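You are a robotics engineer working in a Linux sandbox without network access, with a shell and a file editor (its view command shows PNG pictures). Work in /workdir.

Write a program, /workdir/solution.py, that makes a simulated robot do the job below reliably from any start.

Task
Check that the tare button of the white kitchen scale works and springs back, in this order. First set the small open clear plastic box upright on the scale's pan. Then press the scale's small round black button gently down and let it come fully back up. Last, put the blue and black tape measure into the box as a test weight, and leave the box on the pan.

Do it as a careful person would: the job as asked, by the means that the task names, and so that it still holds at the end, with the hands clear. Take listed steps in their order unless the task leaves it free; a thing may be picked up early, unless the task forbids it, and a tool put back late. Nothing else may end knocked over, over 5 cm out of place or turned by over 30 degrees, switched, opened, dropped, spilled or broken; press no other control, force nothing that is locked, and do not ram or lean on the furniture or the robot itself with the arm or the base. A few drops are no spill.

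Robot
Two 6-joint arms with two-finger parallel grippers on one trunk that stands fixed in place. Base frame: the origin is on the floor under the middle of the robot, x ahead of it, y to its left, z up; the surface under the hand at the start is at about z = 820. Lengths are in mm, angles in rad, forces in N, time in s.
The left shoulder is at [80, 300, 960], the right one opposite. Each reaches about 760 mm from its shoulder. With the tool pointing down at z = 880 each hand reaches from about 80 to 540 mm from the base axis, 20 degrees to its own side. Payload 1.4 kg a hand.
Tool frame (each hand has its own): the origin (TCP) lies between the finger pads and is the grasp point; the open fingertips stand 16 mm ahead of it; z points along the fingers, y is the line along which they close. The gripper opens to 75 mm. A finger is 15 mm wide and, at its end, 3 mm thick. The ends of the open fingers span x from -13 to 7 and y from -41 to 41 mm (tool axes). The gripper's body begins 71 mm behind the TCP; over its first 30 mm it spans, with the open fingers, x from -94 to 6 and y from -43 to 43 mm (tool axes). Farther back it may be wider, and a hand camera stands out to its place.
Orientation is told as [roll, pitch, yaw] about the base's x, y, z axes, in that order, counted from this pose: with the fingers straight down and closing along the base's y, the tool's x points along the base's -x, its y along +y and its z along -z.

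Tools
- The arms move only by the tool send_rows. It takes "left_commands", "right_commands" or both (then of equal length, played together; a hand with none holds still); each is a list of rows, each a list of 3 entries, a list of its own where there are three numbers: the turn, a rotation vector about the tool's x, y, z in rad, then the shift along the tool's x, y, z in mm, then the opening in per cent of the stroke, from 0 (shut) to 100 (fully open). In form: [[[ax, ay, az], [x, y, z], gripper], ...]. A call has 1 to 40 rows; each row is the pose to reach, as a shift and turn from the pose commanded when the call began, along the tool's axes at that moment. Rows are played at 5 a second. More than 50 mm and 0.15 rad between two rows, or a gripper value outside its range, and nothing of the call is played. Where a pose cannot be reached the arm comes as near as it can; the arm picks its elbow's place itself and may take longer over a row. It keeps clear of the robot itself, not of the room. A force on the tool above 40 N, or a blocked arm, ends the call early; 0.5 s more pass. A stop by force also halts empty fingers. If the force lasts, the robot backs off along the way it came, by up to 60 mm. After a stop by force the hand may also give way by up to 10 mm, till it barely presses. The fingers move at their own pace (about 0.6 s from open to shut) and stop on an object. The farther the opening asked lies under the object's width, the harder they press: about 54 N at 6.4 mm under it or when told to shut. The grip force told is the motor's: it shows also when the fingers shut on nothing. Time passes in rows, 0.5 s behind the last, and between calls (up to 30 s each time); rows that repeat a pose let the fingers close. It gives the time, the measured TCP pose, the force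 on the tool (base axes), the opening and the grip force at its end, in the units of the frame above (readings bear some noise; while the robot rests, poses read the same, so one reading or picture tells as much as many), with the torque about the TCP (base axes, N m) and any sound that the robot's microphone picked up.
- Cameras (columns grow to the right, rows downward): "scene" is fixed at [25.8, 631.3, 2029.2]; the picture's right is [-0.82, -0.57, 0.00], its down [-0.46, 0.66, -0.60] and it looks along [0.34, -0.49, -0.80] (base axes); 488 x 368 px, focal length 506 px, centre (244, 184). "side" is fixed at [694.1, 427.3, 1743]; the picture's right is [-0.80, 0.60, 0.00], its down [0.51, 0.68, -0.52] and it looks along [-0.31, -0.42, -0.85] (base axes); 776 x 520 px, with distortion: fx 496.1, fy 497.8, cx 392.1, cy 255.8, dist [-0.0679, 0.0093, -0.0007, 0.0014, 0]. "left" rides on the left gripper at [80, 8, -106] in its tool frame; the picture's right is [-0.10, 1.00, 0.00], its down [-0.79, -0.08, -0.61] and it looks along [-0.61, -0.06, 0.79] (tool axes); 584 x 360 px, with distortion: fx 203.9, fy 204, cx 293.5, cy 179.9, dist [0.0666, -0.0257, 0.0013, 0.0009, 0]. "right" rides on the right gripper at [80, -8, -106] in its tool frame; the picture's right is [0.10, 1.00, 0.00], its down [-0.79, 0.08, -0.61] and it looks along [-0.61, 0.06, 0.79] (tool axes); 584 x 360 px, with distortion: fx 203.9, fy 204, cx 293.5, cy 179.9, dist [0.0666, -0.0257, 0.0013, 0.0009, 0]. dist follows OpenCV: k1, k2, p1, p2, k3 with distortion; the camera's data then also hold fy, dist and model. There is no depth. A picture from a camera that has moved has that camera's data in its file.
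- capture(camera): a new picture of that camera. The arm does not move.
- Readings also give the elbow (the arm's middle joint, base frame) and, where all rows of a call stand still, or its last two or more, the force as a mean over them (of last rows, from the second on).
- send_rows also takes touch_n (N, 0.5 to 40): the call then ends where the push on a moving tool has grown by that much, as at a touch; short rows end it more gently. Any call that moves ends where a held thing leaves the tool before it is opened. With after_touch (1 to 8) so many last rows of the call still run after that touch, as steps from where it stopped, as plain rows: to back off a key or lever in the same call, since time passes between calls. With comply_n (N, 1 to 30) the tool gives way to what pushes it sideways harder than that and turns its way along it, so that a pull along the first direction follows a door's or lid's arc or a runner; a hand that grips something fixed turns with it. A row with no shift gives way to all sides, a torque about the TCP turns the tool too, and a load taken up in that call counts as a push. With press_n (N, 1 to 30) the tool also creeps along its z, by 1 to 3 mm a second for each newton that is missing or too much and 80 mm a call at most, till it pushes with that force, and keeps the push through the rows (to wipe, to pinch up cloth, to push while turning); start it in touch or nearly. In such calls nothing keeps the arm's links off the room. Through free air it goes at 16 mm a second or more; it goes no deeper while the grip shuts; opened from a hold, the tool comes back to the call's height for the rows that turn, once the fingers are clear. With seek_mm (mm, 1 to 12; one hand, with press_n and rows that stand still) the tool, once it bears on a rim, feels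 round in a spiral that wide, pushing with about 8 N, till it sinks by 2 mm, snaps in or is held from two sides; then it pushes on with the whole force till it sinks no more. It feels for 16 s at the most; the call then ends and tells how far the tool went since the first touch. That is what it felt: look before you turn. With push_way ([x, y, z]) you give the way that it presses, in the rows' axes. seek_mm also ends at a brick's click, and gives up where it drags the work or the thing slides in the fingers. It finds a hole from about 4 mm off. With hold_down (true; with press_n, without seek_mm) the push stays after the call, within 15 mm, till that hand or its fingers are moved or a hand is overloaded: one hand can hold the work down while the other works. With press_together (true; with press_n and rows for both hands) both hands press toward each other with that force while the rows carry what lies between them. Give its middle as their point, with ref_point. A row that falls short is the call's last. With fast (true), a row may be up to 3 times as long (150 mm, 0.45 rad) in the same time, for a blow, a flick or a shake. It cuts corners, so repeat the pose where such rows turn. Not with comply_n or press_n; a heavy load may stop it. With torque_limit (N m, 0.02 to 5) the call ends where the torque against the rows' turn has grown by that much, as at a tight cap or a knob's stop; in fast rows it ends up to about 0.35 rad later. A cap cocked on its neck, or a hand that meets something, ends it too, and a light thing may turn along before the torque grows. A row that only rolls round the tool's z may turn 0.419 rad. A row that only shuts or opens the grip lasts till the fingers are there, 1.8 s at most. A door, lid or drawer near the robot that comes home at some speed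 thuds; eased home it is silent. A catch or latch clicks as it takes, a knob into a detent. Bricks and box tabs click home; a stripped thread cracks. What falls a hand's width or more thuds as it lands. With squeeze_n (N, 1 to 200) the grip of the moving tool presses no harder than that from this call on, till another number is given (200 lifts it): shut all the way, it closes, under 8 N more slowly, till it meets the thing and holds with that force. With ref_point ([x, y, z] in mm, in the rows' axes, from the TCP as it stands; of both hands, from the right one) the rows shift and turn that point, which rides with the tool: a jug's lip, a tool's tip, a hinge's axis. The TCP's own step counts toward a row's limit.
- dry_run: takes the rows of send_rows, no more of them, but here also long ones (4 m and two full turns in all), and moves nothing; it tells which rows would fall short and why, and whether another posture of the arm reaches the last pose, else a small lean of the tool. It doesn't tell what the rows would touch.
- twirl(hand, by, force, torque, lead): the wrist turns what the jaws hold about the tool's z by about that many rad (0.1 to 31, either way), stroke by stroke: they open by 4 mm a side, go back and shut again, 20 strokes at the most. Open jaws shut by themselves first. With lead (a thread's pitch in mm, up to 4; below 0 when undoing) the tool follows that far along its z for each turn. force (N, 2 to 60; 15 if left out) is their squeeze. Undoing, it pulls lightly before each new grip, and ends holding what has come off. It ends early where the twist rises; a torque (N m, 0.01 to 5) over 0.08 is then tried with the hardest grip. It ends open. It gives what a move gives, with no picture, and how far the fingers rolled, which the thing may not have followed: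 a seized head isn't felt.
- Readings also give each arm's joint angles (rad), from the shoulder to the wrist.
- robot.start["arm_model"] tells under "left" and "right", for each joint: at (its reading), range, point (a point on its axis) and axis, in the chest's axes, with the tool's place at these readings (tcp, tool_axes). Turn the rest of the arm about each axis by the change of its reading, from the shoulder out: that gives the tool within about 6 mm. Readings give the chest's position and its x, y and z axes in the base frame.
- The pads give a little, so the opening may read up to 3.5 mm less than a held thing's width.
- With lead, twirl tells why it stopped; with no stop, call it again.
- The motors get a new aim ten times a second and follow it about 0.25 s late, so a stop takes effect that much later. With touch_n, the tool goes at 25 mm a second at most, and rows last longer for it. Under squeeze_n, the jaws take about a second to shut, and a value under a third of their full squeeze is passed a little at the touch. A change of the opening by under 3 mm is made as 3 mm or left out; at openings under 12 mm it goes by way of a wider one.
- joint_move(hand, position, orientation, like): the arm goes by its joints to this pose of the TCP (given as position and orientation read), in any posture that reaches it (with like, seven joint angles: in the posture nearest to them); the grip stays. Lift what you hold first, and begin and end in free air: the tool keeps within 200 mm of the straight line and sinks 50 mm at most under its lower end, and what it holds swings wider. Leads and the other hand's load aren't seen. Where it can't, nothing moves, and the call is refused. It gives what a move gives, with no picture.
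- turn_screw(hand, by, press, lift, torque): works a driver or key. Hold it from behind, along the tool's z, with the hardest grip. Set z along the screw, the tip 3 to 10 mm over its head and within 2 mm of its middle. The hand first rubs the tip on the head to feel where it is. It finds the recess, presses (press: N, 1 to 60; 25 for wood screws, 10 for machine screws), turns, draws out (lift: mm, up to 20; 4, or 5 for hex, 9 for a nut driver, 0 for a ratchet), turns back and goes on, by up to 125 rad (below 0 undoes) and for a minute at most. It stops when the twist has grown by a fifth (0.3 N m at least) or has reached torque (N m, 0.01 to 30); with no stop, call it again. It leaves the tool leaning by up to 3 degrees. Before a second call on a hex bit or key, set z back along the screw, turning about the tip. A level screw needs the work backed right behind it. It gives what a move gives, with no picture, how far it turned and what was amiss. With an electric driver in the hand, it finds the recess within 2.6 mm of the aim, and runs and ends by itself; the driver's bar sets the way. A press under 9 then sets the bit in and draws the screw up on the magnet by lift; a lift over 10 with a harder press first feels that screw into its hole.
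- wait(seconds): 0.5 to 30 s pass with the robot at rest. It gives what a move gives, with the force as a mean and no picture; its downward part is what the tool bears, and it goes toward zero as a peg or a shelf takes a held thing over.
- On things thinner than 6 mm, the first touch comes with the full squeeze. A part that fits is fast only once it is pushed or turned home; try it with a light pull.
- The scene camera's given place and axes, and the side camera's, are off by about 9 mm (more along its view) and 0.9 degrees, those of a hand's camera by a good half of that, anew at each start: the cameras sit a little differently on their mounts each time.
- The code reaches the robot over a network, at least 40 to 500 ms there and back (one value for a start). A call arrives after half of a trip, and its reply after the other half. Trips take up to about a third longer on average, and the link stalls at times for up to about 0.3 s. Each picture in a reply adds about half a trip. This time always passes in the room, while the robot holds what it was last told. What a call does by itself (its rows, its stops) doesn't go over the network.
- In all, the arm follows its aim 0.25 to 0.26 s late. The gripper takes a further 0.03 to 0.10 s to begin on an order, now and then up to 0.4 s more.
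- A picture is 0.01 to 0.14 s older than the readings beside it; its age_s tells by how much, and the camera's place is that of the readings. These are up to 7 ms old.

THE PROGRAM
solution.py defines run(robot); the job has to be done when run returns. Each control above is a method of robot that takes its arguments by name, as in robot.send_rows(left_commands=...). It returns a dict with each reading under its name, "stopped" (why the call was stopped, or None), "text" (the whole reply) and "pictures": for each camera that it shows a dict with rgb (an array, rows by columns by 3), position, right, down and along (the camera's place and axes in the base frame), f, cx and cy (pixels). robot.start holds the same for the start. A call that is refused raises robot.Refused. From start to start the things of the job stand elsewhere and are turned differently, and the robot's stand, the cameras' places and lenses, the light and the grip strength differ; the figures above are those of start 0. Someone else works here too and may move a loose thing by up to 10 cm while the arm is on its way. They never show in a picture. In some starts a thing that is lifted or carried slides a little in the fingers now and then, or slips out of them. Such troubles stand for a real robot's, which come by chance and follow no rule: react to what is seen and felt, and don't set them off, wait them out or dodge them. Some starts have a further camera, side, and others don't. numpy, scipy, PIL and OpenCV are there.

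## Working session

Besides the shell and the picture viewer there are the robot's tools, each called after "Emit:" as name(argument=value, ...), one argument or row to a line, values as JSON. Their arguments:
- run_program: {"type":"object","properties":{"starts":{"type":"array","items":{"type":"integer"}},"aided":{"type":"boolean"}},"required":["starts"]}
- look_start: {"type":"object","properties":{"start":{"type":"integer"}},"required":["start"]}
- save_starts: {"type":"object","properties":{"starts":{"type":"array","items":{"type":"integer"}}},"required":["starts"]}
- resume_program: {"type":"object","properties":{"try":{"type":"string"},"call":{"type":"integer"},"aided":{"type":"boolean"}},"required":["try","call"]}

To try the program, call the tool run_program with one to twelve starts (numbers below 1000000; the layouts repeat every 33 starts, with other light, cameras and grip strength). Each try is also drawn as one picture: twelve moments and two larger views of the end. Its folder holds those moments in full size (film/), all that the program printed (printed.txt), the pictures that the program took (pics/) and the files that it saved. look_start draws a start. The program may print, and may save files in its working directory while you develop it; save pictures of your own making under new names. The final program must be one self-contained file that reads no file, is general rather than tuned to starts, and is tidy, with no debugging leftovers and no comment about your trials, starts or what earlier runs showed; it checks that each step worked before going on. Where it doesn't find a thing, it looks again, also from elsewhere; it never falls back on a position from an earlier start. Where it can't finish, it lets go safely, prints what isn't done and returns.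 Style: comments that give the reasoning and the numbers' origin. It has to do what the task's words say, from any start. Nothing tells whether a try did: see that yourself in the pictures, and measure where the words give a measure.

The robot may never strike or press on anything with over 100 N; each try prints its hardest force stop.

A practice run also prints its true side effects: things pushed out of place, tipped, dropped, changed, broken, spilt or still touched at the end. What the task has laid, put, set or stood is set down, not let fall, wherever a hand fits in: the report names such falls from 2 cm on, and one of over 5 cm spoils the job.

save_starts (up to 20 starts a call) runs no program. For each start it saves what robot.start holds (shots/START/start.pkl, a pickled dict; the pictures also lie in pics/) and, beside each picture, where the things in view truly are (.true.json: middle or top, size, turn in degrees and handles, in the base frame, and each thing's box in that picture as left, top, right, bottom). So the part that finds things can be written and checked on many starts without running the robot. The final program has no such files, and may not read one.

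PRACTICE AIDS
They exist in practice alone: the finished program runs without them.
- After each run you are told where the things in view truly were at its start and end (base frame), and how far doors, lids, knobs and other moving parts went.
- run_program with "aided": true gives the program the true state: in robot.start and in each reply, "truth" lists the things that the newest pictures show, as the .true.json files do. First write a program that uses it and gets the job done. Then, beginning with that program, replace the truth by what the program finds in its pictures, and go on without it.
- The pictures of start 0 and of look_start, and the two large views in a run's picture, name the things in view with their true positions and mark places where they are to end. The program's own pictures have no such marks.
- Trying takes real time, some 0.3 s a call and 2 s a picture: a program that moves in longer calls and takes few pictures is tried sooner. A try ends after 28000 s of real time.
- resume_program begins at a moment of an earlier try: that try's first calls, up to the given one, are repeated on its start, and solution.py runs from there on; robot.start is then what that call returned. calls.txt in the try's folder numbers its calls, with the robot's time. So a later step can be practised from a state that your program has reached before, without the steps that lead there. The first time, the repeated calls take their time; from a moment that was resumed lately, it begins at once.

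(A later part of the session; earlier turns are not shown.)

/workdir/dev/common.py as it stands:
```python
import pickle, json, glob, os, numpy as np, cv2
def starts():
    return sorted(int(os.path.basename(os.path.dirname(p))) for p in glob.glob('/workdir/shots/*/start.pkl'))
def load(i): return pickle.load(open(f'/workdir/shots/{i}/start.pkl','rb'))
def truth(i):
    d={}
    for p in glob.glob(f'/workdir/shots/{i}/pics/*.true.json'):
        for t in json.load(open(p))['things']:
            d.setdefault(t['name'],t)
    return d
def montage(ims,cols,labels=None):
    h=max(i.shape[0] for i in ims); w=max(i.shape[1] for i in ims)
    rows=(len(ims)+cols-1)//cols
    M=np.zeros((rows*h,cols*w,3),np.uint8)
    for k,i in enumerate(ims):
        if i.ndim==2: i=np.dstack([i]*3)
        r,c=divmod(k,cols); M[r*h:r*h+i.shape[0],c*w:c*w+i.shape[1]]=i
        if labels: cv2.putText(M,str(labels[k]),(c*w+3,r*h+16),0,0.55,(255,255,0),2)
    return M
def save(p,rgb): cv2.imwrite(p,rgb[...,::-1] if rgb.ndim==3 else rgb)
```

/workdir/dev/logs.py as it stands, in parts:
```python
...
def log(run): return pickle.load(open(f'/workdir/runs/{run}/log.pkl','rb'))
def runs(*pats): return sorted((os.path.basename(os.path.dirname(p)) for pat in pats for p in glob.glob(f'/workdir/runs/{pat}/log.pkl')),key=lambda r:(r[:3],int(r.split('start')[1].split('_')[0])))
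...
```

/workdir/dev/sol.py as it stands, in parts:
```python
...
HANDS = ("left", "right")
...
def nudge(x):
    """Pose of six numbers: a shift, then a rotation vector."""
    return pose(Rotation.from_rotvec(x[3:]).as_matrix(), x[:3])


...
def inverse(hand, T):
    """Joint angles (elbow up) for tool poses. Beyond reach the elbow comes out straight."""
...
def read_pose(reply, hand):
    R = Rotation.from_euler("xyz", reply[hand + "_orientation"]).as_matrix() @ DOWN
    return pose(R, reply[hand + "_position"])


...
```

```bash
cd /workdir/dev; cat parts/50_plans.py
```

```text
# ---------------------------------------------------------------- plans
# Pointing straight down a hand reaches some 450 mm from its shoulder, and each
# 10 degrees of tilt add 45 mm. So grips and placings are chosen by search, by a
# cost in which 1 stands for "noticeably worse".

CLUTTER = 150.0   # what stands about on the top is lower than this
PASS = 18.0       # empty fingertips pass this far above a thing
CARRY_GAP = 28.0  # the arm may sag by a centimetre, and a thing slide by a little more
CLEAR = 60.0      # the way up from the deepest grip until the fingertips pass over the thing
RISE = 75.0       # that, and some room to come in
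HOPELESS = 60.0   # dearer than any plan that can be carried out
TILTS = deg(np.arange(-10, 66, 5))

# entry, aimed and held are tool poses in the thing's frame: where the hand comes
# down, where its fingers shut, and how they then hold the thing. The openings
# are those on the way in, as read while they hold, and just enough to come free.
Grips = collections.namedtuple("Grips", "entry aimed held cost way_in width let_go")
Plan = collections.namedtuple("Plan", "cost hand grips entry tool held goal")
NO_PLAN = Plan(np.inf, *[None] * 6)


def reach_cost(hand, tools, rise):
    """Cost of standing at tool poses and of going straight up from them."""
    room = np.minimum(*(joint_room(inverse(hand, shift(0, 0, z) @ tools)) for z in (-5, rise)))
    return tight_cost(room, 0.05, 0.35)


def tight_cost(room, least, ample):
    return np.where(room > least, 2 * (np.maximum(ample - room, 0) / (ample - least)) ** 2, np.inf)


def overhang_cost(points, edge):
    """Cost of low parts of the hand that reach out past x = edge, where other things may stand."""
    return (np.minimum(points[..., 0] - edge, TABLE + CLUTTER - points[..., 2]).max(-1).clip(0) / 25) ** 2


def cheapest(cost, count):
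    """Indices of the lowest finite costs."""
    return np.unravel_index(np.argsort(cost, axis=None)[:min(np.isfinite(cost).sum(), count)], cost.shape)


def top_of(thing, T):
    return apply(T, POINTS[thing])[..., 2].max(-1)


def above(tool, height):
    """The tool raised until its fingertips are at this height."""
    return shift(0, 0, height - apply(tool, finger(1, 0))[:, 2].min()) @ tool


def hover(tool):
    """A little higher and drawn back, so that the hand's camera has the place in full view."""
    return shift(*(15 * UP - 75 * tool[:3, 2] * [1, 1, 0])) @ tool


def box_grips():
    """Pinches of a wall, square to its slope. Deep ones outlast a slide in the fingers."""
    wall, along, flip, tilt, depth = grid(np.arange(4), np.linspace(-1, 1, 5), [0, np.pi], TILTS, [16, 26])
    axis = 1 - wall % 2
    z = BOX_HEIGHT - depth
    out = np.choose(axis, box_wall(z)[:2])
    slope = np.arctan2((BOX_TOP - BOX_FOOT)[axis], BOX_HEIGHT)
    # A tilted finger lies across the wall from its tip, 16 mm ahead of the TCP, to where it passes the rim.
    run = (depth + 14) * np.tan(tilt)
    straight = (BOX_TOP - BOX_TOP[2])[1 - axis] - 10 - np.abs(run) / 2
    x = along * straight.clip(0) + np.cos(flip) * (run / 2 - 11 * np.tan(tilt))
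    grips = turn(2, wall * np.pi / 2) @ shift(x, out, z) @ turn(0, -slope) @ turn(2, flip) @ pointing(tilt)
    cost = 0.3 * (1 - axis) + 0.3 * along ** 2 + ((tilt - deg(25)) / deg(35)) ** 2 + (26 - depth) / 10
    return Grips(grips, grips, grips, cost, 50, 6, 26)


def standing_grips():
    """Grips of both faces, with the tips near the hub. Fingers that come in askew right the case between them."""
    flip, tilt, side, deeper = grid([0, np.pi], TILTS, deg(np.arange(-30, 31, 10)), [0, 8])
    at = shift(*TAPE_HUB) @ turn(2, flip)
    held = at @ shift(0, 0, 30 - deeper - 16 * np.cos(tilt)) @ pointing(tilt)
    cost = (side / deg(14)) ** 2 + ((tilt - deg(20)) / deg(40)) ** 2 + (8 - deeper) / 16
    aimed = at @ turn(0, side) @ inv(at) @ held
    return Grips(aimed, aimed, held, cost, STROKE, 32, 42)


def lying_grips():
    """Grips across the hub of a tape measure that has toppled, with the tips low beside it.

    From end to end it is only 3 mm narrower than the open fingers. So they come
    down beside its round top where there is room, and that centres it as they slide in.
    """
    quarter, tilt, side, tips, lead = grid(np.arange(4), TILTS, deg([-7, 0, 7]), [10, 15], [0, 20, 38])
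    ends = quarter % 2
    held = placed(0, 0, tips - TAPE_HALF + 16 * np.cos(tilt), quarter * np.pi / 2) @ pointing(tilt, side)
    cost = (((tilt - deg(15)) / deg(35)) ** 2 + (side / deg(7)) ** 2 + (tips - 10) / 5
            + np.where(ends, 3 * (1 - lead / 38) ** 2, np.where(lead, np.inf, 0)))
    held = inv(LYING) @ held
    return Grips(shift(0, 0, lead) @ held, held, held, cost, STROKE, 68, STROKE)


GRIPS = {"box": box_grips(), "standing": standing_grips(), "lying": lying_grips()}


def stance(thing, T):
    return "box" if thing == "box" else "standing" if lean_of(T) < deg(45) else "lying"


def box_goals(things):
    """The box on the pan, turned any way, and off its middle only where the arm needs it.

    It keeps clear of the button. The cost includes that of then bringing the tape measure into it.
    """
    pan = things["scale"] @ shift(*PAN)
    yaws = deg(np.arange(0, 180, 10))
    x, y, flip, k = grid([0, -10, -20, -30], [-10, 0, 10], [0, np.pi], np.arange(len(yaws)))
    goals = placed(x, y, 0, flip + yaws[k])
    cost = (x ** 2 + y ** 2) / 10 ** 2 + tight_cost(gap("box", goals, (BUTTON - PAN)[None])[:, 0], 16, 32)
    cost += np.minimum([plan_move("tape", {**things, "box": pan @ turn(2, yaw)}).cost for yaw in yaws], HOPELESS)[k]
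    return pan @ goals, cost


def standing_goals(things):
    """The tape measure in the box, about in line with it. Set on a corner it rocks onto its foot."""
    x, flip, skew, pitch = grid([-30, -15, 0, 15, 30], [0, np.pi], deg([-12, -6, 0, 6, 12]), deg([-16, -8, 0, 8, 16]))
    goals = things["box"] @ resting("tape", placed(x, 0, 0, flip + skew) @ turn(1, pitch), BOX_FLOOR)
    room = gap("box", things["box"], apply(goals, POINTS["tape"])).min(-1)
    return goals, (x / 25) ** 2 + (skew / deg(12)) ** 2 + (pitch / deg(7)) ** 2 + tight_cost(room, 1, 10)


def lying_goals(things):
    """Lying, it fits only with its ends along the box, and the tapering walls guide it over the last 8 mm."""
    steps = np.arange(-24, 25, 12)
    x, flip, roll, pitch = grid(steps, [0, np.pi], deg(steps), deg(np.arange(-32, 33, 8)))
    goals = things["box"] @ resting("tape", placed(x, 0, 0, flip) @ turn(1, pitch) @ turn(0, roll) @ LYING, BOX_FLOOR)
    room = gap("box", things["box"], apply(goals, POINTS["tape"]) + 8 * UP).min(-1)
    return goals, (x / 25) ** 2 + (roll / deg(14)) ** 2 + (pitch / deg(16)) ** 2 + tight_cost(room, -3, 0)


GOALS = {"box": box_goals, "standing": standing_goals, "lying": lying_goals}


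def plan_move(thing, things, goals=None):
    """The cheapest way to take a thing and bring it to its place, or to one of these goals with their costs."""
    at = things[thing]
    grips, goals = GRIPS[stance(thing, at)], goals or GOALS[stance(thing, at)](things)
    tools = at @ np.stack([grips.entry, grips.aimed])
    points = apply(tools, hand_points(grips.way_in))
    cost = grips.cost + np.max(tight_cost(clearance(points, others(things, thing)), 3, 22)
                               + overhang_cost(points, apply(at, POINTS[thing])[:, 0].max()), 0)
    cost += tight_cost(gap(thing, at, points[0]).min(-1), 2, 8)
    best = NO_PLAN
    for hand in HANDS:
        taking = cost + reach_cost(hand, tools, RISE).max(0)
        order, = cheapest(taking, len(taking))
        for first in range(0, len(order), 100):  # a hundred grips at a time, while they can still beat the best plan
            if taking[order[first]] + goals[1].min() < best.cost:
                plan = plan_placing(thing, things, hand, grips, taking, order[first:first + 100], goals)
                best = plan if plan.cost < best.cost else best
    return best


def plan_regrip(things):
    """A move of the tape measure to beside the scale, turned so that a new grip gets it into the box."""
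    x, y, yaw = grid([-75, -15], [-160, 160], deg(np.arange(0, 360, 30)))
    spots = things["scale"] @ placed(x, y, 0, yaw) @ (LYING if stance("tape", things["tape"]) == "lying" else np.eye(4))
    cost = np.array([plan_move("tape", {**things, "tape": T}).cost for T in resting("tape", spots, TABLE)])
    cost += apart(spots, things["tape"]) / 100
    # Set on an edge, it settles flat.
    a, b = deg([[0, -10, 10, 0, 0], [0, 0, 0, -10, 10]])
    hubs = shift(*middle("tape", spots).T)[:, None]
    goals = resting("tape", hubs @ turn(0, a) @ turn(1, b) @ inv(hubs) @ spots[:, None], TABLE)
    return plan_move("tape", things, (goals.reshape(-1, 4, 4), (cost[:, None] + 2 * (a != b)).ravel()))


def plans_to_fill(things):
    """Moves that lead to the tape measure being in the box, the most direct first, each with the thing to be moved."""
    yield "tape", plan_move("tape", things)
    yield "tape", plan_regrip(things)
    yield "box", plan_move("box", things)
    yield "tape", plan_regrip({**things, "box": things["box"] @ turn(2, np.pi / 2)})  # the box is then turned next


def plan_placing(thing, things, hand, grips, cost, usable, goals):
    """The cheapest pair of one of the usable grips, at these costs, and one of the goals."""
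    goals, goal_cost = (part[np.isfinite(goals[1])] for part in goals)
    puts = goals @ grips.held[usable, None]
    spin = np.arccos(np.clip((goals[:, :3, :3] * things[thing][:3, :3]).sum((1, 2)) / 2 - 0.5, -1, 1))
    rise = CLEAR if thing == "box" else BOX_HEIGHT + CARRY_GAP
    cost = cost[usable, None] + goal_cost + (spin / deg(120)) ** 2 + reach_cost(hand, puts, rise)
    i, j = cheapest(cost, 500)
    room = clearance(apply(puts[i, j], hand_points(grips.let_go)), others(things, thing))
    cost = cost[i, j] + tight_cost(room, 0, 20 if thing == "box" else 7)
    for k in cheapest(cost, 20)[0]:
        grip = usable[i[k]]
        plan = Plan(cost[k], hand, grips, things[thing] @ grips.entry[grip], things[thing] @ grips.aimed[grip],
                    grips.held[grip], goals[j[k]])
        joints = inverse(hand, carry_way(thing, things, plan) @ plan.held)
        if joint_room(joints).min() > 0 and np.abs(np.diff(joints, axis=0)).max(initial=0) < 1:
            return plan
    return NO_PLAN


def carry_way(thing, things, plan):
    """The thing's poses, 20 mm apart, from above its place to above its goal, no higher than is needed.

    Other things stand behind the scale, so it is first drawn in to the goal's
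    distance, and turned only then.
    """
    start = plan.tool @ inv(plan.held)
    a, b = start[:3, 3], plan.goal[:3, 3]
    corner = np.array([min(a[0], b[0]), a[1], a[2]])
    way = [pose(start[:3, :3], p) for p in np.linspace(a, corner, int((a[0] - corner[0]) / 20) + 1)]
    spin = six(inv(start) @ plan.goal) * [0, 0, 0, 1, 1, 1]
    steps = int(max(np.linalg.norm(b - corner) / 20, np.linalg.norm(spin) / 0.1)) + 1
    shares = np.linspace(0, 1, steps + 1)[1:]
    way += [pose((start @ nudge(spin * s))[:3, :3], corner + (b - corner) * s) for s in shares]
    way = within_reach(plan.hand, np.array(way) @ plan.held) @ inv(plan.held)
    points = apply(way, POINTS[thing]) * [1, 1, 0]
    floor = np.full(len(way), TABLE)
    for name, T in others(things, thing).items():
        if name == "tape" and in_box(T, start):
            continue  # it rides along
        near = gap(name, T, points + UP * (middle(name, T)[2] - 5)).min(-1) < 30
        floor[near] = np.maximum(floor[near], top_of(name, T))
    # It rises in good time, by 20 mm a step, and stays up.
    index = np.arange(len(way))
    floor = (floor - 20 * (index - index[:, None]).clip(0)).max(1)
    return resting(thing, way, floor + CARRY_GAP)


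def within_reach(hand, tools):
    """Tilts each tool outward about its TCP, as far as the elbow needs it."""
    out = tools[:, :3, 3] - shoulder(hand)
    at = placed(*tools[:, :3, 3].T, np.arctan2(out[:, 1], out[:, 0]))
    tilted = at @ turn(1, -deg(np.arange(30)))[:, None] @ inv(at) @ tools
    bent = inverse(hand, tilted)[..., 2] > FOREARM_BEND + 0.25
    return tilted[bent.argmax(0), np.arange(len(tools))]


FINGERTIP = np.array([5.0, 0.0, 15.5])  # the corner of the shut fingers that is lowest when they are tilted


def plan_press(things):
    """The hand and its pose with the fingertip on the button, well clear of the box."""
    button = apply(things["scale"], BUTTON[None])[0]
    swing, tilt = grid(deg(np.arange(-45, 46, 15)), TILTS)
    options = []
    for hand in HANDS:
        to = button - shoulder(hand)
        tools = placed(*button, np.arctan2(to[1], to[0]) + swing) @ pointing(tilt) @ shift(*-FINGERTIP)
        cost = (reach_cost(hand, tools, RISE) + ((tilt - deg(20)) / deg(25)) ** 2 + (swing / deg(45)) ** 2
                + tight_cost(clearance(apply(tools, hand_points(0)), others(things, "scale")), 8, 20))
        options.append(NO_PLAN._replace(cost=cost.min(), hand=hand, tool=tools[cost.argmin()]))
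    return min(options, key=lambda plan: plan.cost)
```

View /workdir/runs/036_start500/film/07_218s.png

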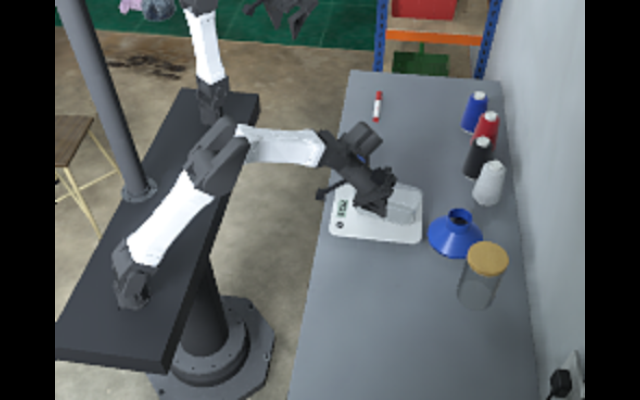

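```bash
cd /workdir; grep -l "stops so far" runs/*/calls.txt 2>/dev/null | head; sed -n 78,92p runs/036_start500/calls.txt | cut -c1-220; grep -h "arm stopped" runs/*/printed.txt | cut -c1-200 | sort | uniq -c; grep -l "arm stopped" runs/*/printed.txt
```

```text
78 206.4 s capture
79 206.7 s capture
80 209.4 s send_rows
81 211.6 s send_rows
82 213.8 s send_rows
83 215.9 s send_rows
84 217.6 s send_rows
85 219.2 s send_rows
86 220.4 s send_rows
87 223.5 s send_rows
88 225.2 s send_rows
89 232.0 s send_rows
90 237.6 s send_rows
91 237.9 s capture
92 238.2 s capture
      4     raise Setback(f"the {hand} arm stopped: {self.now['stopped']}")
      1 <run_path>.Setback: the left arm stopped: stopped in row 1 (left hand): the force on the tool passed its limit at 81 N (the readings are from after the stop); the commanded pose is now the measured on
      1 <run_path>.Setback: the left arm stopped: stopped in row 8 (left hand): the held thing left the tool; the commanded pose is now the measured one
      1 <run_path>.Setback: the right arm stopped: stopped in row 19 (right hand): the held thing left the tool; the commanded pose is now the measured one
      1 <run_path>.Setback: the right arm stopped: stopped in row 23 (right hand): the arm was blocked; the commanded pose is now the measured one
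      2 Looking again, because the left arm stopped: stopped in row 4 (left hand): the held thing left the tool; the commanded pose is now the measured one.
      2 Looking again, because the left arm stopped: stopped in row 5 (left hand): the held thing left the tool; the commanded pose is now the measured one.
      4 Looking again, because the left arm stopped: stopped in row 6 (left hand): the held thing left the tool; the commanded pose is now the measured one.
      6 Looking again, because the left arm stopped: stopped in row 7 (left hand): the held thing left the tool; the commanded pose is now the measured one.
      3 Looking again, because the left arm stopped: stopped in row 8 (left hand): the held thing left the tool; the commanded pose is now the measured one.
      1 Looking again, because the right arm stopped: stopped in row 3 (right hand): the force on the tool passed its limit at 40 N (the readings are from after the stop); the commanded pose is now the measur
      4 Looking again, because the right arm stopped: stopped in row 7 (right hand): the held thing left the tool; the commanded pose is now the measured one.
runs/006_start4/printed.txt
runs/007_start15/printed.txt
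runs/007_start24/printed.txt
runs/007_start26/printed.txt
runs/011_start17/printed.txt
runs/012_start31/printed.txt
runs/012_start41/printed.txt
runs/012_start43/printed.txt
runs/014_start13222/printed.txt
runs/014_start3305/printed.txt
runs/015_start13232/printed.txt
runs/017_start13222/printed.txt
runs/017_start9920/printed.txt
runs/018_start16500/printed.txt
runs/018_start16505/printed.txt
runs/018_start23112/printed.txt
runs/020_start36323/printed.txt
runs/031_start425/printed.txt
runs/034_start497/printed.txt
runs/035_start500/printed.txt
runs/036_start500/printed.txt
runs/036_start505/printed.txt
runs/036_start508/printed.txt
```

```bash
cd /workdir; cp solution.py dev/solution_v7.py; cat > solution.py <<'EOF'
import numpy as np
def run(robot):
    np.set_printoptions(precision=2, suppress=True)
    s = robot.start
    print(s["right_position"], s["right_force"], s["right_gripper_width"])
    d = np.array([-43.1, 5.67, -38.56])
    shares = [.039, .116, .244, .372, .5, .629, .756, .885, .962, 1, 1]
    r = robot.send_rows(right_commands=[[[0, 0, 0], (d * k).tolist(), 34.6667] for k in shares])
    print(r["right_position"], r["right_force"], r["stopped"])
EOF
```

```text
(no output)
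```

Emit:
resume_program(
  try="036_start500",
  call=85,
  aided=true,
)

```text
start 500: the program ran to its end; ended at 220 s after 1 calls; force stops 1, the hardest at 40 N; side effects: none; picture: runs/037_start500/film.png
truly, at the start (base frame, mm): small lidded box middle [591.0, -204.0, 850.0], turned -134.0 degrees; kitchen scale pan top [568.0, 29.0, 838.0], turned -90.0 degrees; kitchen scale tare button middle [464.0, -26.0, 839.0], slid to -0.0 (shut 0.0, open 2.0); tape measure middle [480.0, 195.0, 853.0], turned 3.0 degrees; marker pen middle [520.0, 459.0, 829.0], turned 90.0 degrees; kitchen scale middle [550.0, 29.0, 829.0], turned -90.0 degrees; top packing chest drawer middle [585.0, -100.0, 644.0], slid to 0.0 (shut 0.0, open 368.0); glass storage jar middle [780.0, -171.0, 886.0], turned 90.0 degrees; thread cone middle [795.0, 215.0, 879.0], turned 90.0 degrees; lid middle [780.0, -171.0, 954.0], turned 90.0 degrees; thread cone middle [795.0, 405.0, 879.0], turned 90.0 degrees; thread cone middle [820.0, 320.0, 879.0], turned 90.0 degrees
truly, at the end (base frame, mm): small lidded box middle [571.0, 34.0, 868.0], turned 168.0 degrees; kitchen scale pan top [568.0, 29.0, 838.0], turned -90.0 degrees; kitchen scale tare button middle [464.0, -26.0, 839.0], slid to -0.0 (shut 0.0, open 2.0); tape measure middle [480.0, 195.0, 853.0], turned 3.0 degrees; kitchen scale middle [550.0, 29.0, 829.0], turned -90.0 degrees; wide funnel middle [740.0, -11.0, 857.0], turned 90.0 degrees; top packing chest drawer middle [585.0, -100.0, 644.0], slid to 0.0 (shut 0.0, open 368.0); glass storage jar middle [780.0, -171.0, 886.0], turned 90.0 degrees; lid middle [780.0, -171.0, 954.0], turned 90.0 degrees; thread cone middle [820.0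, 130.0, 879.0], turned 90.0 degrees; thread cone middle [795.0, 215.0, 879.0], turned 90.0 degrees; marker pen middle [520.0, 459.0, 829.0], turned 90.0 degrees; thread cone middle [820.0, 320.0, 879.0], turned 90.0 degrees
truly, parts that move: kitchen scale tare button slides from 0 (shut) to 2 (open) mm: -0 at the start, -0 to -0 on the way, -0 at the end; top packing chest drawer slides from 0 (shut) to 368 (open) mm: 0 at the start, 0 to 0 on the way, 0 at the end
[556.7, 4.8, 879.4] [2.1, 1.1, 0.1] 26.3
[552.4, 0.4, 867.2] [-0.1, -0.4, -0.1] stopped in row 3 (right hand): the force on the tool passed its limit at 40 N (the readings are from after the stop); the commanded pose is now the measured one
```

```bash
cd /workdir; cat > solution.py <<'EOF'
import numpy as np
def run(robot):
    np.set_printoptions(precision=2, suppress=True)
    s = robot.start
    d = np.array([-43.1, 5.67, -38.56]); d /= np.linalg.norm(d)
    for n in ("right", "left", "side"): robot.capture(camera=n)
    for k in range(12):
        r = robot.send_rows(right_commands=[[[0, 0, 0], (d * 2).tolist(), 34.6667]] * 3)
        print(k, r["right_position"], r["right_force"], r["right_ft_torque"], r["right_joint angles"], r["stopped"] and r["stopped"][:80])
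        if r["stopped"]: break
    for n in ("right", "side"): robot.capture(camera=n)
EOF
```

```text
(no output)
```

Emit:
resume_program(
  try="036_start500",
  call=85,
)

```text
start 500: the program ran to its end; ended at 237 s after 17 calls; force stops 0; side effects: none; picture: runs/038_start500/film.png
truly, at the start (base frame, mm): small lidded box middle [591.0, -204.0, 850.0], turned -134.0 degrees; kitchen scale pan top [568.0, 29.0, 838.0], turned -90.0 degrees; kitchen scale tare button middle [464.0, -26.0, 839.0], slid to -0.0 (shut 0.0, open 2.0); tape measure middle [480.0, 195.0, 853.0], turned 3.0 degrees; marker pen middle [520.0, 459.0, 829.0], turned 90.0 degrees; kitchen scale middle [550.0, 29.0, 829.0], turned -90.0 degrees; top packing chest drawer middle [585.0, -100.0, 644.0], slid to 0.0 (shut 0.0, open 368.0); glass storage jar middle [780.0, -171.0, 886.0], turned 90.0 degrees; thread cone middle [795.0, 215.0, 879.0], turned 90.0 degrees; lid middle [780.0, -171.0, 954.0], turned 90.0 degrees; thread cone middle [795.0, 405.0, 879.0], turned 90.0 degrees; thread cone middle [820.0, 320.0, 879.0], turned 90.0 degrees
truly, at the end (base frame, mm): small lidded box middle [571.0, 34.0, 868.0], turned 168.0 degrees; kitchen scale pan top [568.0, 29.0, 838.0], turned -90.0 degrees; kitchen scale tare button middle [464.0, -26.0, 839.0], slid to -0.0 (shut 0.0, open 2.0); tape measure middle [480.0, 195.0, 853.0], turned 3.0 degrees; kitchen scale middle [550.0, 29.0, 829.0], turned -90.0 degrees; wide funnel middle [740.0, -11.0, 857.0], turned 90.0 degrees; glass storage jar middle [780.0, -171.0, 886.0], turned 90.0 degrees; lid middle [780.0, -171.0, 954.0], turned 90.0 degrees; thread cone middle [820.0, 130.0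, 879.0], turned 90.0 degrees; thread cone middle [795.0, 215.0, 879.0], turned 90.0 degrees; marker pen middle [520.0, 459.0, 829.0], turned 90.0 degrees; thread cone middle [820.0, 320.0, 879.0], turned 90.0 degrees
truly, parts that move: kitchen scale tare button slides from 0 (shut) to 2 (open) mm: -0 at the start, -0 to -0 on the way, -0 at the end; top packing chest drawer slides from 0 (shut) to 368 (open) mm: 0 at the start, 0 to 0 on the way, 0 at the end
0 [552.2, 0.6, 867.6] [4.2, 5.0, 1.3] [-0.01, 0.12, 0.03] [0.651, 0.805, 0.0, 1.314, 0.321, 2.094, 0.667] None
1 [551.9, 0.8, 867.6] [0.0, -0.5, -0.8] [0.09, -0.07, 0.0] [0.653, 0.803, 0.0, 1.314, 0.323, 2.094, 0.667] None
2 [551.9, 0.3, 867.6] [-0.1, 0.6, -0.7] [0.07, -0.04, -0.03] [0.651, 0.803, 0.0, 1.314, 0.325, 2.094, 0.667] None
3 [550.8, -0.7, 867.3] [0.6, 0.1, -1.4] [0.09, -0.05, -0.01] [0.651, 0.803, 0.0, 1.314, 0.333, 2.094, 0.667] None
4 [549.0, -2.0, 866.8] [-0.9, -0.8, -1.3] [0.08, -0.05, 0.0] [0.651, 0.801, 0.0, 1.312, 0.346, 2.094, 0.667] None
5 [548.4, -2.5, 867.0] [1.3, 0.3, -1.5] [0.04, -0.05, 0.01] [0.651, 0.801, 0.0, 1.311, 0.351, 2.094, 0.667] None
6 [547.4, -2.5, 868.0] [-1.1, 0.7, -2.8] [0.0, -0.03, 0.0] [0.653, 0.801, 0.0, 1.304, 0.365, 2.094, 0.667] None
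7 [548.0, -2.3, 869.6] [-0.5, -0.5, -2.1] [0.04, -0.06, -0.02] [0.653, 0.799, 0.0, 1.299, 0.368, 2.094, 0.667] None
8 [548.9, -2.0, 871.4] [-0.3, -0.4, -2.5] [0.04, -0.05, 0.0] [0.651, 0.799, 0.0, 1.292, 0.375, 2.094, 0.667] None
9 [548.2, -2.4, 873.0] [0.8, 0.1, -2.3] [0.05, -0.06, -0.01] [0.651, 0.798, 0.0, 1.29, 0.382, 2.094, 0.667] None
10 [548.3, -2.3, 875.5] [-0.9, 0.3, -1.3] [0.02, -0.02, -0.05] [0.651, 0.794, 0.0, 1.285, 0.389, 2.094, 0.667] None
11 [549.5, -1.9, 878.2] [-0.6, 0.5, -2.5] [0.01, -0.03, -0.02] [0.651, 0.794, 0.0, 1.274, 0.398, 2.094, 0.667] None
```

```bash
cd /workdir; ls runs/038_start500/pics runs/038_start500/film; python - <<'EOF'
import cv2,glob,numpy as np
f=sorted(glob.glob('runs/038_start500/pics/*.png')); print(f)
R=[cv2.imread(x) for x in f if 'right' in x]; S=[cv2.imread(x) for x in f if 'side' in x]
print([r.shape for r in R],[s.shape for s in S])
top=np.hstack(R[-2:]); 
bot=np.hstack([cv2.resize(s[100:460,100:684],(584,360)) for s in S[-2:]])
cv2.imwrite('dev/z.png',np.vstack([top,bot]))
EOF
```

```text
runs/038_start500/film:
00_218s.png
01_218s.png
02_218s.png
03_230s.png
04_230s.png
05_230s.png
06_230s.png
07_230s.png
08_230s.png
09_237s.png
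10_237s.png
11_237s.png

runs/038_start500/pics:
113_right.json
113_right.png
114_left.json
114_left.png
115_side.json
115_side.png
129_right.json
129_right.png
130_side.json
130_side.png
['runs/038_start500/pics/113_right.png', 'runs/038_start500/pics/114_left.png', 'runs/038_start500/pics/115_side.png', 'runs/038_start500/pics/129_right.png', 'runs/038_start500/pics/130_side.png']
[(360, 584, 3), (360, 584, 3)] [(520, 776, 3), (520, 776, 3)]
```

View /workdir/dev/z.png

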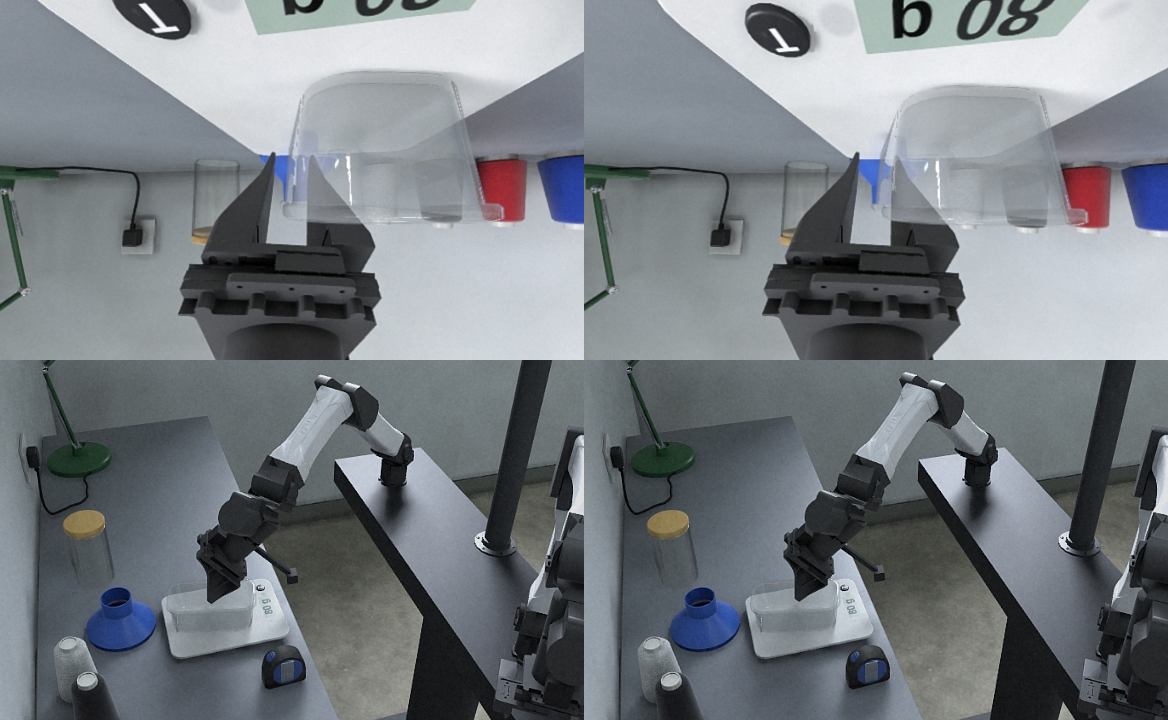

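```bash
cd /workdir; cp dev/solution_v7.py solution.py; cd dev; cat > s9.py <<'EOF'
from logs import *
np.set_printoptions(precision=1,suppress=True,linewidth=200)
import collections
cnt=collections.Counter()
for run in runs('02*','03*'):
    L=log(run)
    if 'moves' not in L: continue
    prev={h:read_pose(L['start'],h) for h in HANDS}; cmd=dict(prev)
    for m in L['moves']:
        if len(m)!=5: break
        n,k,kw,r,st=m
        if k!='send_rows': continue
        h='left' if 'left_commands' in kw else 'right'
        row=kw[h+'_commands'][-1]; step=nudge(np.r_[row[1],row[0]])
        now=read_pose(r,h); c0=cmd[h]; cmd[h]=now if r['stopped'] else cmd[h]@step
        asked=cmd[h][:3,3]-c0[:3,3]; made=now[:3,3]-prev[h][:3,3]
        key=tuple(s for s in st if s in('edge','grip','let_go','push','lower'))
        if key: cnt[key]+=1
        if ('grip' in st or 'edge' in st) and np.linalg.norm(made)>np.linalg.norm(asked)+5 and not r['stopped']:
            print(run,n,st[1:4],'asked',asked,'made',made,'lag before',c0[:3,3]-prev[h][:3,3],'after',cmd[h][:3,3]-now[:3,3])
        if run=='036_start500' and 74<=n<=88: print('   ',n,st[1:4],'lag',cmd[h][:3,3]-now[:3,3],'q lag',np.degrees(inverse(h,cmd[h])-inverse(h,now)))
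        prev={g:read_pose(r,g) for g in HANDS}
print(cnt)
EOF
OMP_NUM_THREADS=1 python s9.py | tail -60
```

```text
020_start26412 222 ['grip', 'let_go', 'move'] asked [0. 0. 0.] made [ 2.8 -1.4  4.5] lag before [ 4.2 -3.6  7.7] after [ 1.4 -2.2  3.2]
020_start26421 176 ['grip', 'let_go', 'move'] asked [0. 0. 0.] made [4.8 1.7 1.9] lag before [8.  2.  7.3] after [3.2 0.3 5.4]
020_start36315 126 ['grip', 'let_go', 'move'] asked [0. 0. 0.] made [-3.7  3.7 -2.5] lag before [-5.9  5.7 -8.6] after [-2.2  2.  -6.1]
020_start39617 108 ['grip', 'take', 'g'] asked [0. 0. 0.] made [4.6 4.2 7.8] lag before [ -1.5  -0.4 -10. ] after [ -6.1  -4.6 -17.8]
020_start39617 124 ['grip', 'let_go', 'move'] asked [0. 0. 0.] made [2.  0.9 4.7] lag before [ 4.8  2.4 11.2] after [2.8 1.5 6.5]
020_start39617 148 ['grip', 'take', 'g'] asked [0. 0. 0.] made [ 8.4  7.1 15.2] lag before [ -2.7   0.5 -10.9] after [-11.1  -6.6 -26.1]
028_start351 334 ['grip', 'let_go', 'move'] asked [0. 0. 0.] made [4.9 2.  2.5] lag before [10.4  2.7  8. ] after [5.5 0.7 5.5]
029_start351 122 ['grip', 'let_go', 'move'] asked [0. 0. 0.] made [-4.1 -2.9 -3. ] lag before [ -6.7  -3.8 -11. ] after [-2.6 -0.9 -8. ]
029_start42925 86 ['grip', 'let_go', 'move'] asked [0. 0. 0.] made [-0.4 -0.8 -5.1] lag before [-0.5  0.2 -5.5] after [-0.1  1.  -0.4]
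029_start49527 98 ['grip', 'let_go', 'move'] asked [0. 0. 0.] made [-3.7 -2.5 -2.5] lag before [-7.  -2.3 -6.8] after [-3.3  0.2 -4.3]
029_start49527 170 ['grip', 'let_go', 'move'] asked [0. 0. 0.] made [5.  2.3 5. ] lag before [ 8.3  5.  13.4] after [3.3 2.7 8.4]
029_start52829 96 ['grip', 'let_go', 'move'] asked [0. 0. 0.] made [-4.1 -2.8 -1.8] lag before [-8.3 -4.1 -9.1] after [-4.2 -1.3 -7.3]
030_start46201 94 ['grip', 'let_go', 'move'] asked [0. 0. 0.] made [-3.5 -0.9 -4.9] lag before [ -7.2  -2.9 -15.1] after [ -3.7  -2.  -10.2]
030_start49500 95 ['grip', 'let_go', 'move'] asked [0. 0. 0.] made [-4.2 -4.5 -3. ] lag before [-5.5 -6.9 -9.8] after [-1.3 -2.4 -6.8]
030_start49500 175 ['grip', 'let_go', 'move'] asked [0. 0. 0.] made [ 1.8 -1.1  5.1] lag before [ 5.1 -4.4 12.7] after [ 3.3 -3.3  7.6]
032_start59417 156 ['grip', 'take', 'g'] asked [0. 0. 0.] made [6.3 4.2 9.5] lag before [-1.2 -0.9 -9.7] after [ -7.5  -5.1 -19.2]
032_start59424 189 ['grip', 'let_go', 'move'] asked [0. 0. 0.] made [ 4.8 -1.3  4.6] lag before [6.8 0.5 5.6] after [2.  1.8 1. ]
033_start351 177 ['grip', 'let_go', 'move'] asked [0. 0. 0.] made [5.8 1.9 3.9] lag before [9.  4.1 8.6] after [3.2 2.2 4.7]
033_start62703 88 ['grip', 'let_go', 'move'] asked [0. 0. 0.] made [-6.  -3.4 -3.9] lag before [-6.8 -3.  -6.1] after [-0.8  0.4 -2.2]
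033_start62703 208 ['grip', 'let_go', 'move'] asked [0. 0. 0.] made [ 4.2 -1.7  8.8] lag before [ 6.5 -2.9 17. ] after [ 2.3 -1.2  8.2]
033_start66026 85 ['grip', 'let_go', 'move'] asked [0. 0. 0.] made [-8.8 -5.2 -5.7] lag before [-12.2  -5.7  -8.8] after [-3.4 -0.5 -3.1]
033_start66026 189 ['grip', 'let_go', 'move'] asked [0. 0. 0.] made [ 5.4 -3.3  9.4] lag before [10.1 -5.2 23.5] after [ 4.7 -1.9 14.1]
035_start500 102 ['grip', 'let_go', 'move'] asked [0. 0. 0.] made [-3.5 -2.8 -2.5] lag before [ -6.8  -4.7 -10. ] after [-3.3 -1.9 -7.5]
035_start500 491 ['grip', 'take', 'g'] asked [0. 0. 0.] made [-1.5 -0.8 -5.8] lag before [ -1.4  -1.6 -10. ] after [ 0.1 -0.8 -4.2]
035_start500 536 ['grip', 'let_go', 'move'] asked [0. 0. 0.] made [-3.4 -4.2 -3.5] lag before [ -5.   -6.3 -10.2] after [-1.6 -2.1 -6.7]
035_start500 682 ['grip', 'let_go', 'move'] asked [0. 0. 0.] made [-5.1 -0.9 -3.6] lag before [ -8.7  -4.3 -11.5] after [-3.6 -3.4 -7.9]
035_start500 759 ['grip', 'let_go', 'move'] asked [0. 0. 0.] made [-11.1  -4.5  -7. ] lag before [-12.4  -6.6 -12.9] after [-1.3 -2.1 -5.9]
035_start500 813 ['grip', 'let_go', 'move'] asked [0. 0. 0.] made [-5.1 -3.5 -2.7] lag before [-1.7 -5.2 -7.7] after [ 3.4 -1.7 -5. ]
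    74 ['follow', 'carry', 'move'] lag [3.5 2.5 2.4] q lag [ 0.1  0.4 -0.8 -0.4  0.5  0.4]
    76 ['follow', 'carry', 'move'] lag [3.4 2.6 1.8] q lag [ 0.1  0.5 -0.9 -0.3  0.6  0.5]
    80 ['follow', 'straight', 'lower'] lag [ 1.9  0.8 -2.1] q lag [ 0.1  0.3  0.3 -1.1  0.5  0.2]
    81 ['follow', 'straight', 'lower'] lag [-0.9 -0.7 -6.4] q lag [ 0.1  0.6  0.1 -0.2  0.6  0.1]
    82 ['follow', 'straight', 'lower'] lag [ -5.4  -5.2 -17.3] q lag [ 0.1  1.2  0.8  0.4  0.5 -0.1]
    83 ['follow', 'straight', 'lower'] lag [-11.  -10.4 -25.2] q lag [-0.   1.6  0.8  2.2  0.3 -0.9]
    84 ['edge', 'lower', 'g'] lag [ -6.   -6.3 -13.2] q lag [ 0.   0.9  0.3  1.5  0.4 -0.7]
    85 ['grip', 'let_go', 'move'] lag [ -6.6  -6.2 -13.7] q lag [ 0.1  1.   0.1  1.8  0.5 -0.8]
    86 ['follow', 'straight', 'lift'] lag [0. 0. 0.] q lag [0. 0. 0. 0. 0. 0.]
    87 ['follow', 'straight', 'lift'] lag [-1.   0.5  8.7] q lag [ 0.1 -1.1  0.2  0.1  0.1  0. ]
    88 ['follow', 'straight', 'lift'] lag [-1.4  0.2  7.2] q lag [ 0.2 -1.2  0.8 -0.4  0.2  0. ]
036_start500 170 ['grip', 'let_go', 'move'] asked [0. 0. 0.] made [ 5.2 -2.8  8.9] lag before [12.9 -2.2 19.5] after [ 7.7  0.6 10.6]
036_start506 91 ['grip', 'let_go', 'move'] asked [0. 0. 0.] made [-3.4 -2.6 -3.2] lag before [ -6.   -4.3 -12.1] after [-2.6 -1.7 -8.9]
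036_start509 182 ['grip', 'let_go', 'move'] asked [0. 0. 0.] made [ 4.7 -3.3  8.8] lag before [ 8.5 -5.8 26.9] after [ 3.8 -2.5 18.1]
036_start512 159 ['grip', 'take', 'g'] asked [0. 0. 0.] made [3.9 3.5 6.4] lag before [-2.2  1.7 -9.6] after [ -6.1  -1.8 -16. ]
036_start514 59 ['grip', 'take', 'g'] asked [0. 0. 0.] made [-1.2  0.1 -5.5] lag before [-2.  -0.4 -8.6] after [-0.8 -0.5 -3.1]
Counter({('lower',): 1259, ('edge', 'push'): 558, ('let_go',): 188, ('grip',): 120, ('grip', 'let_go'): 118, ('edge', 'lower'): 79})
```

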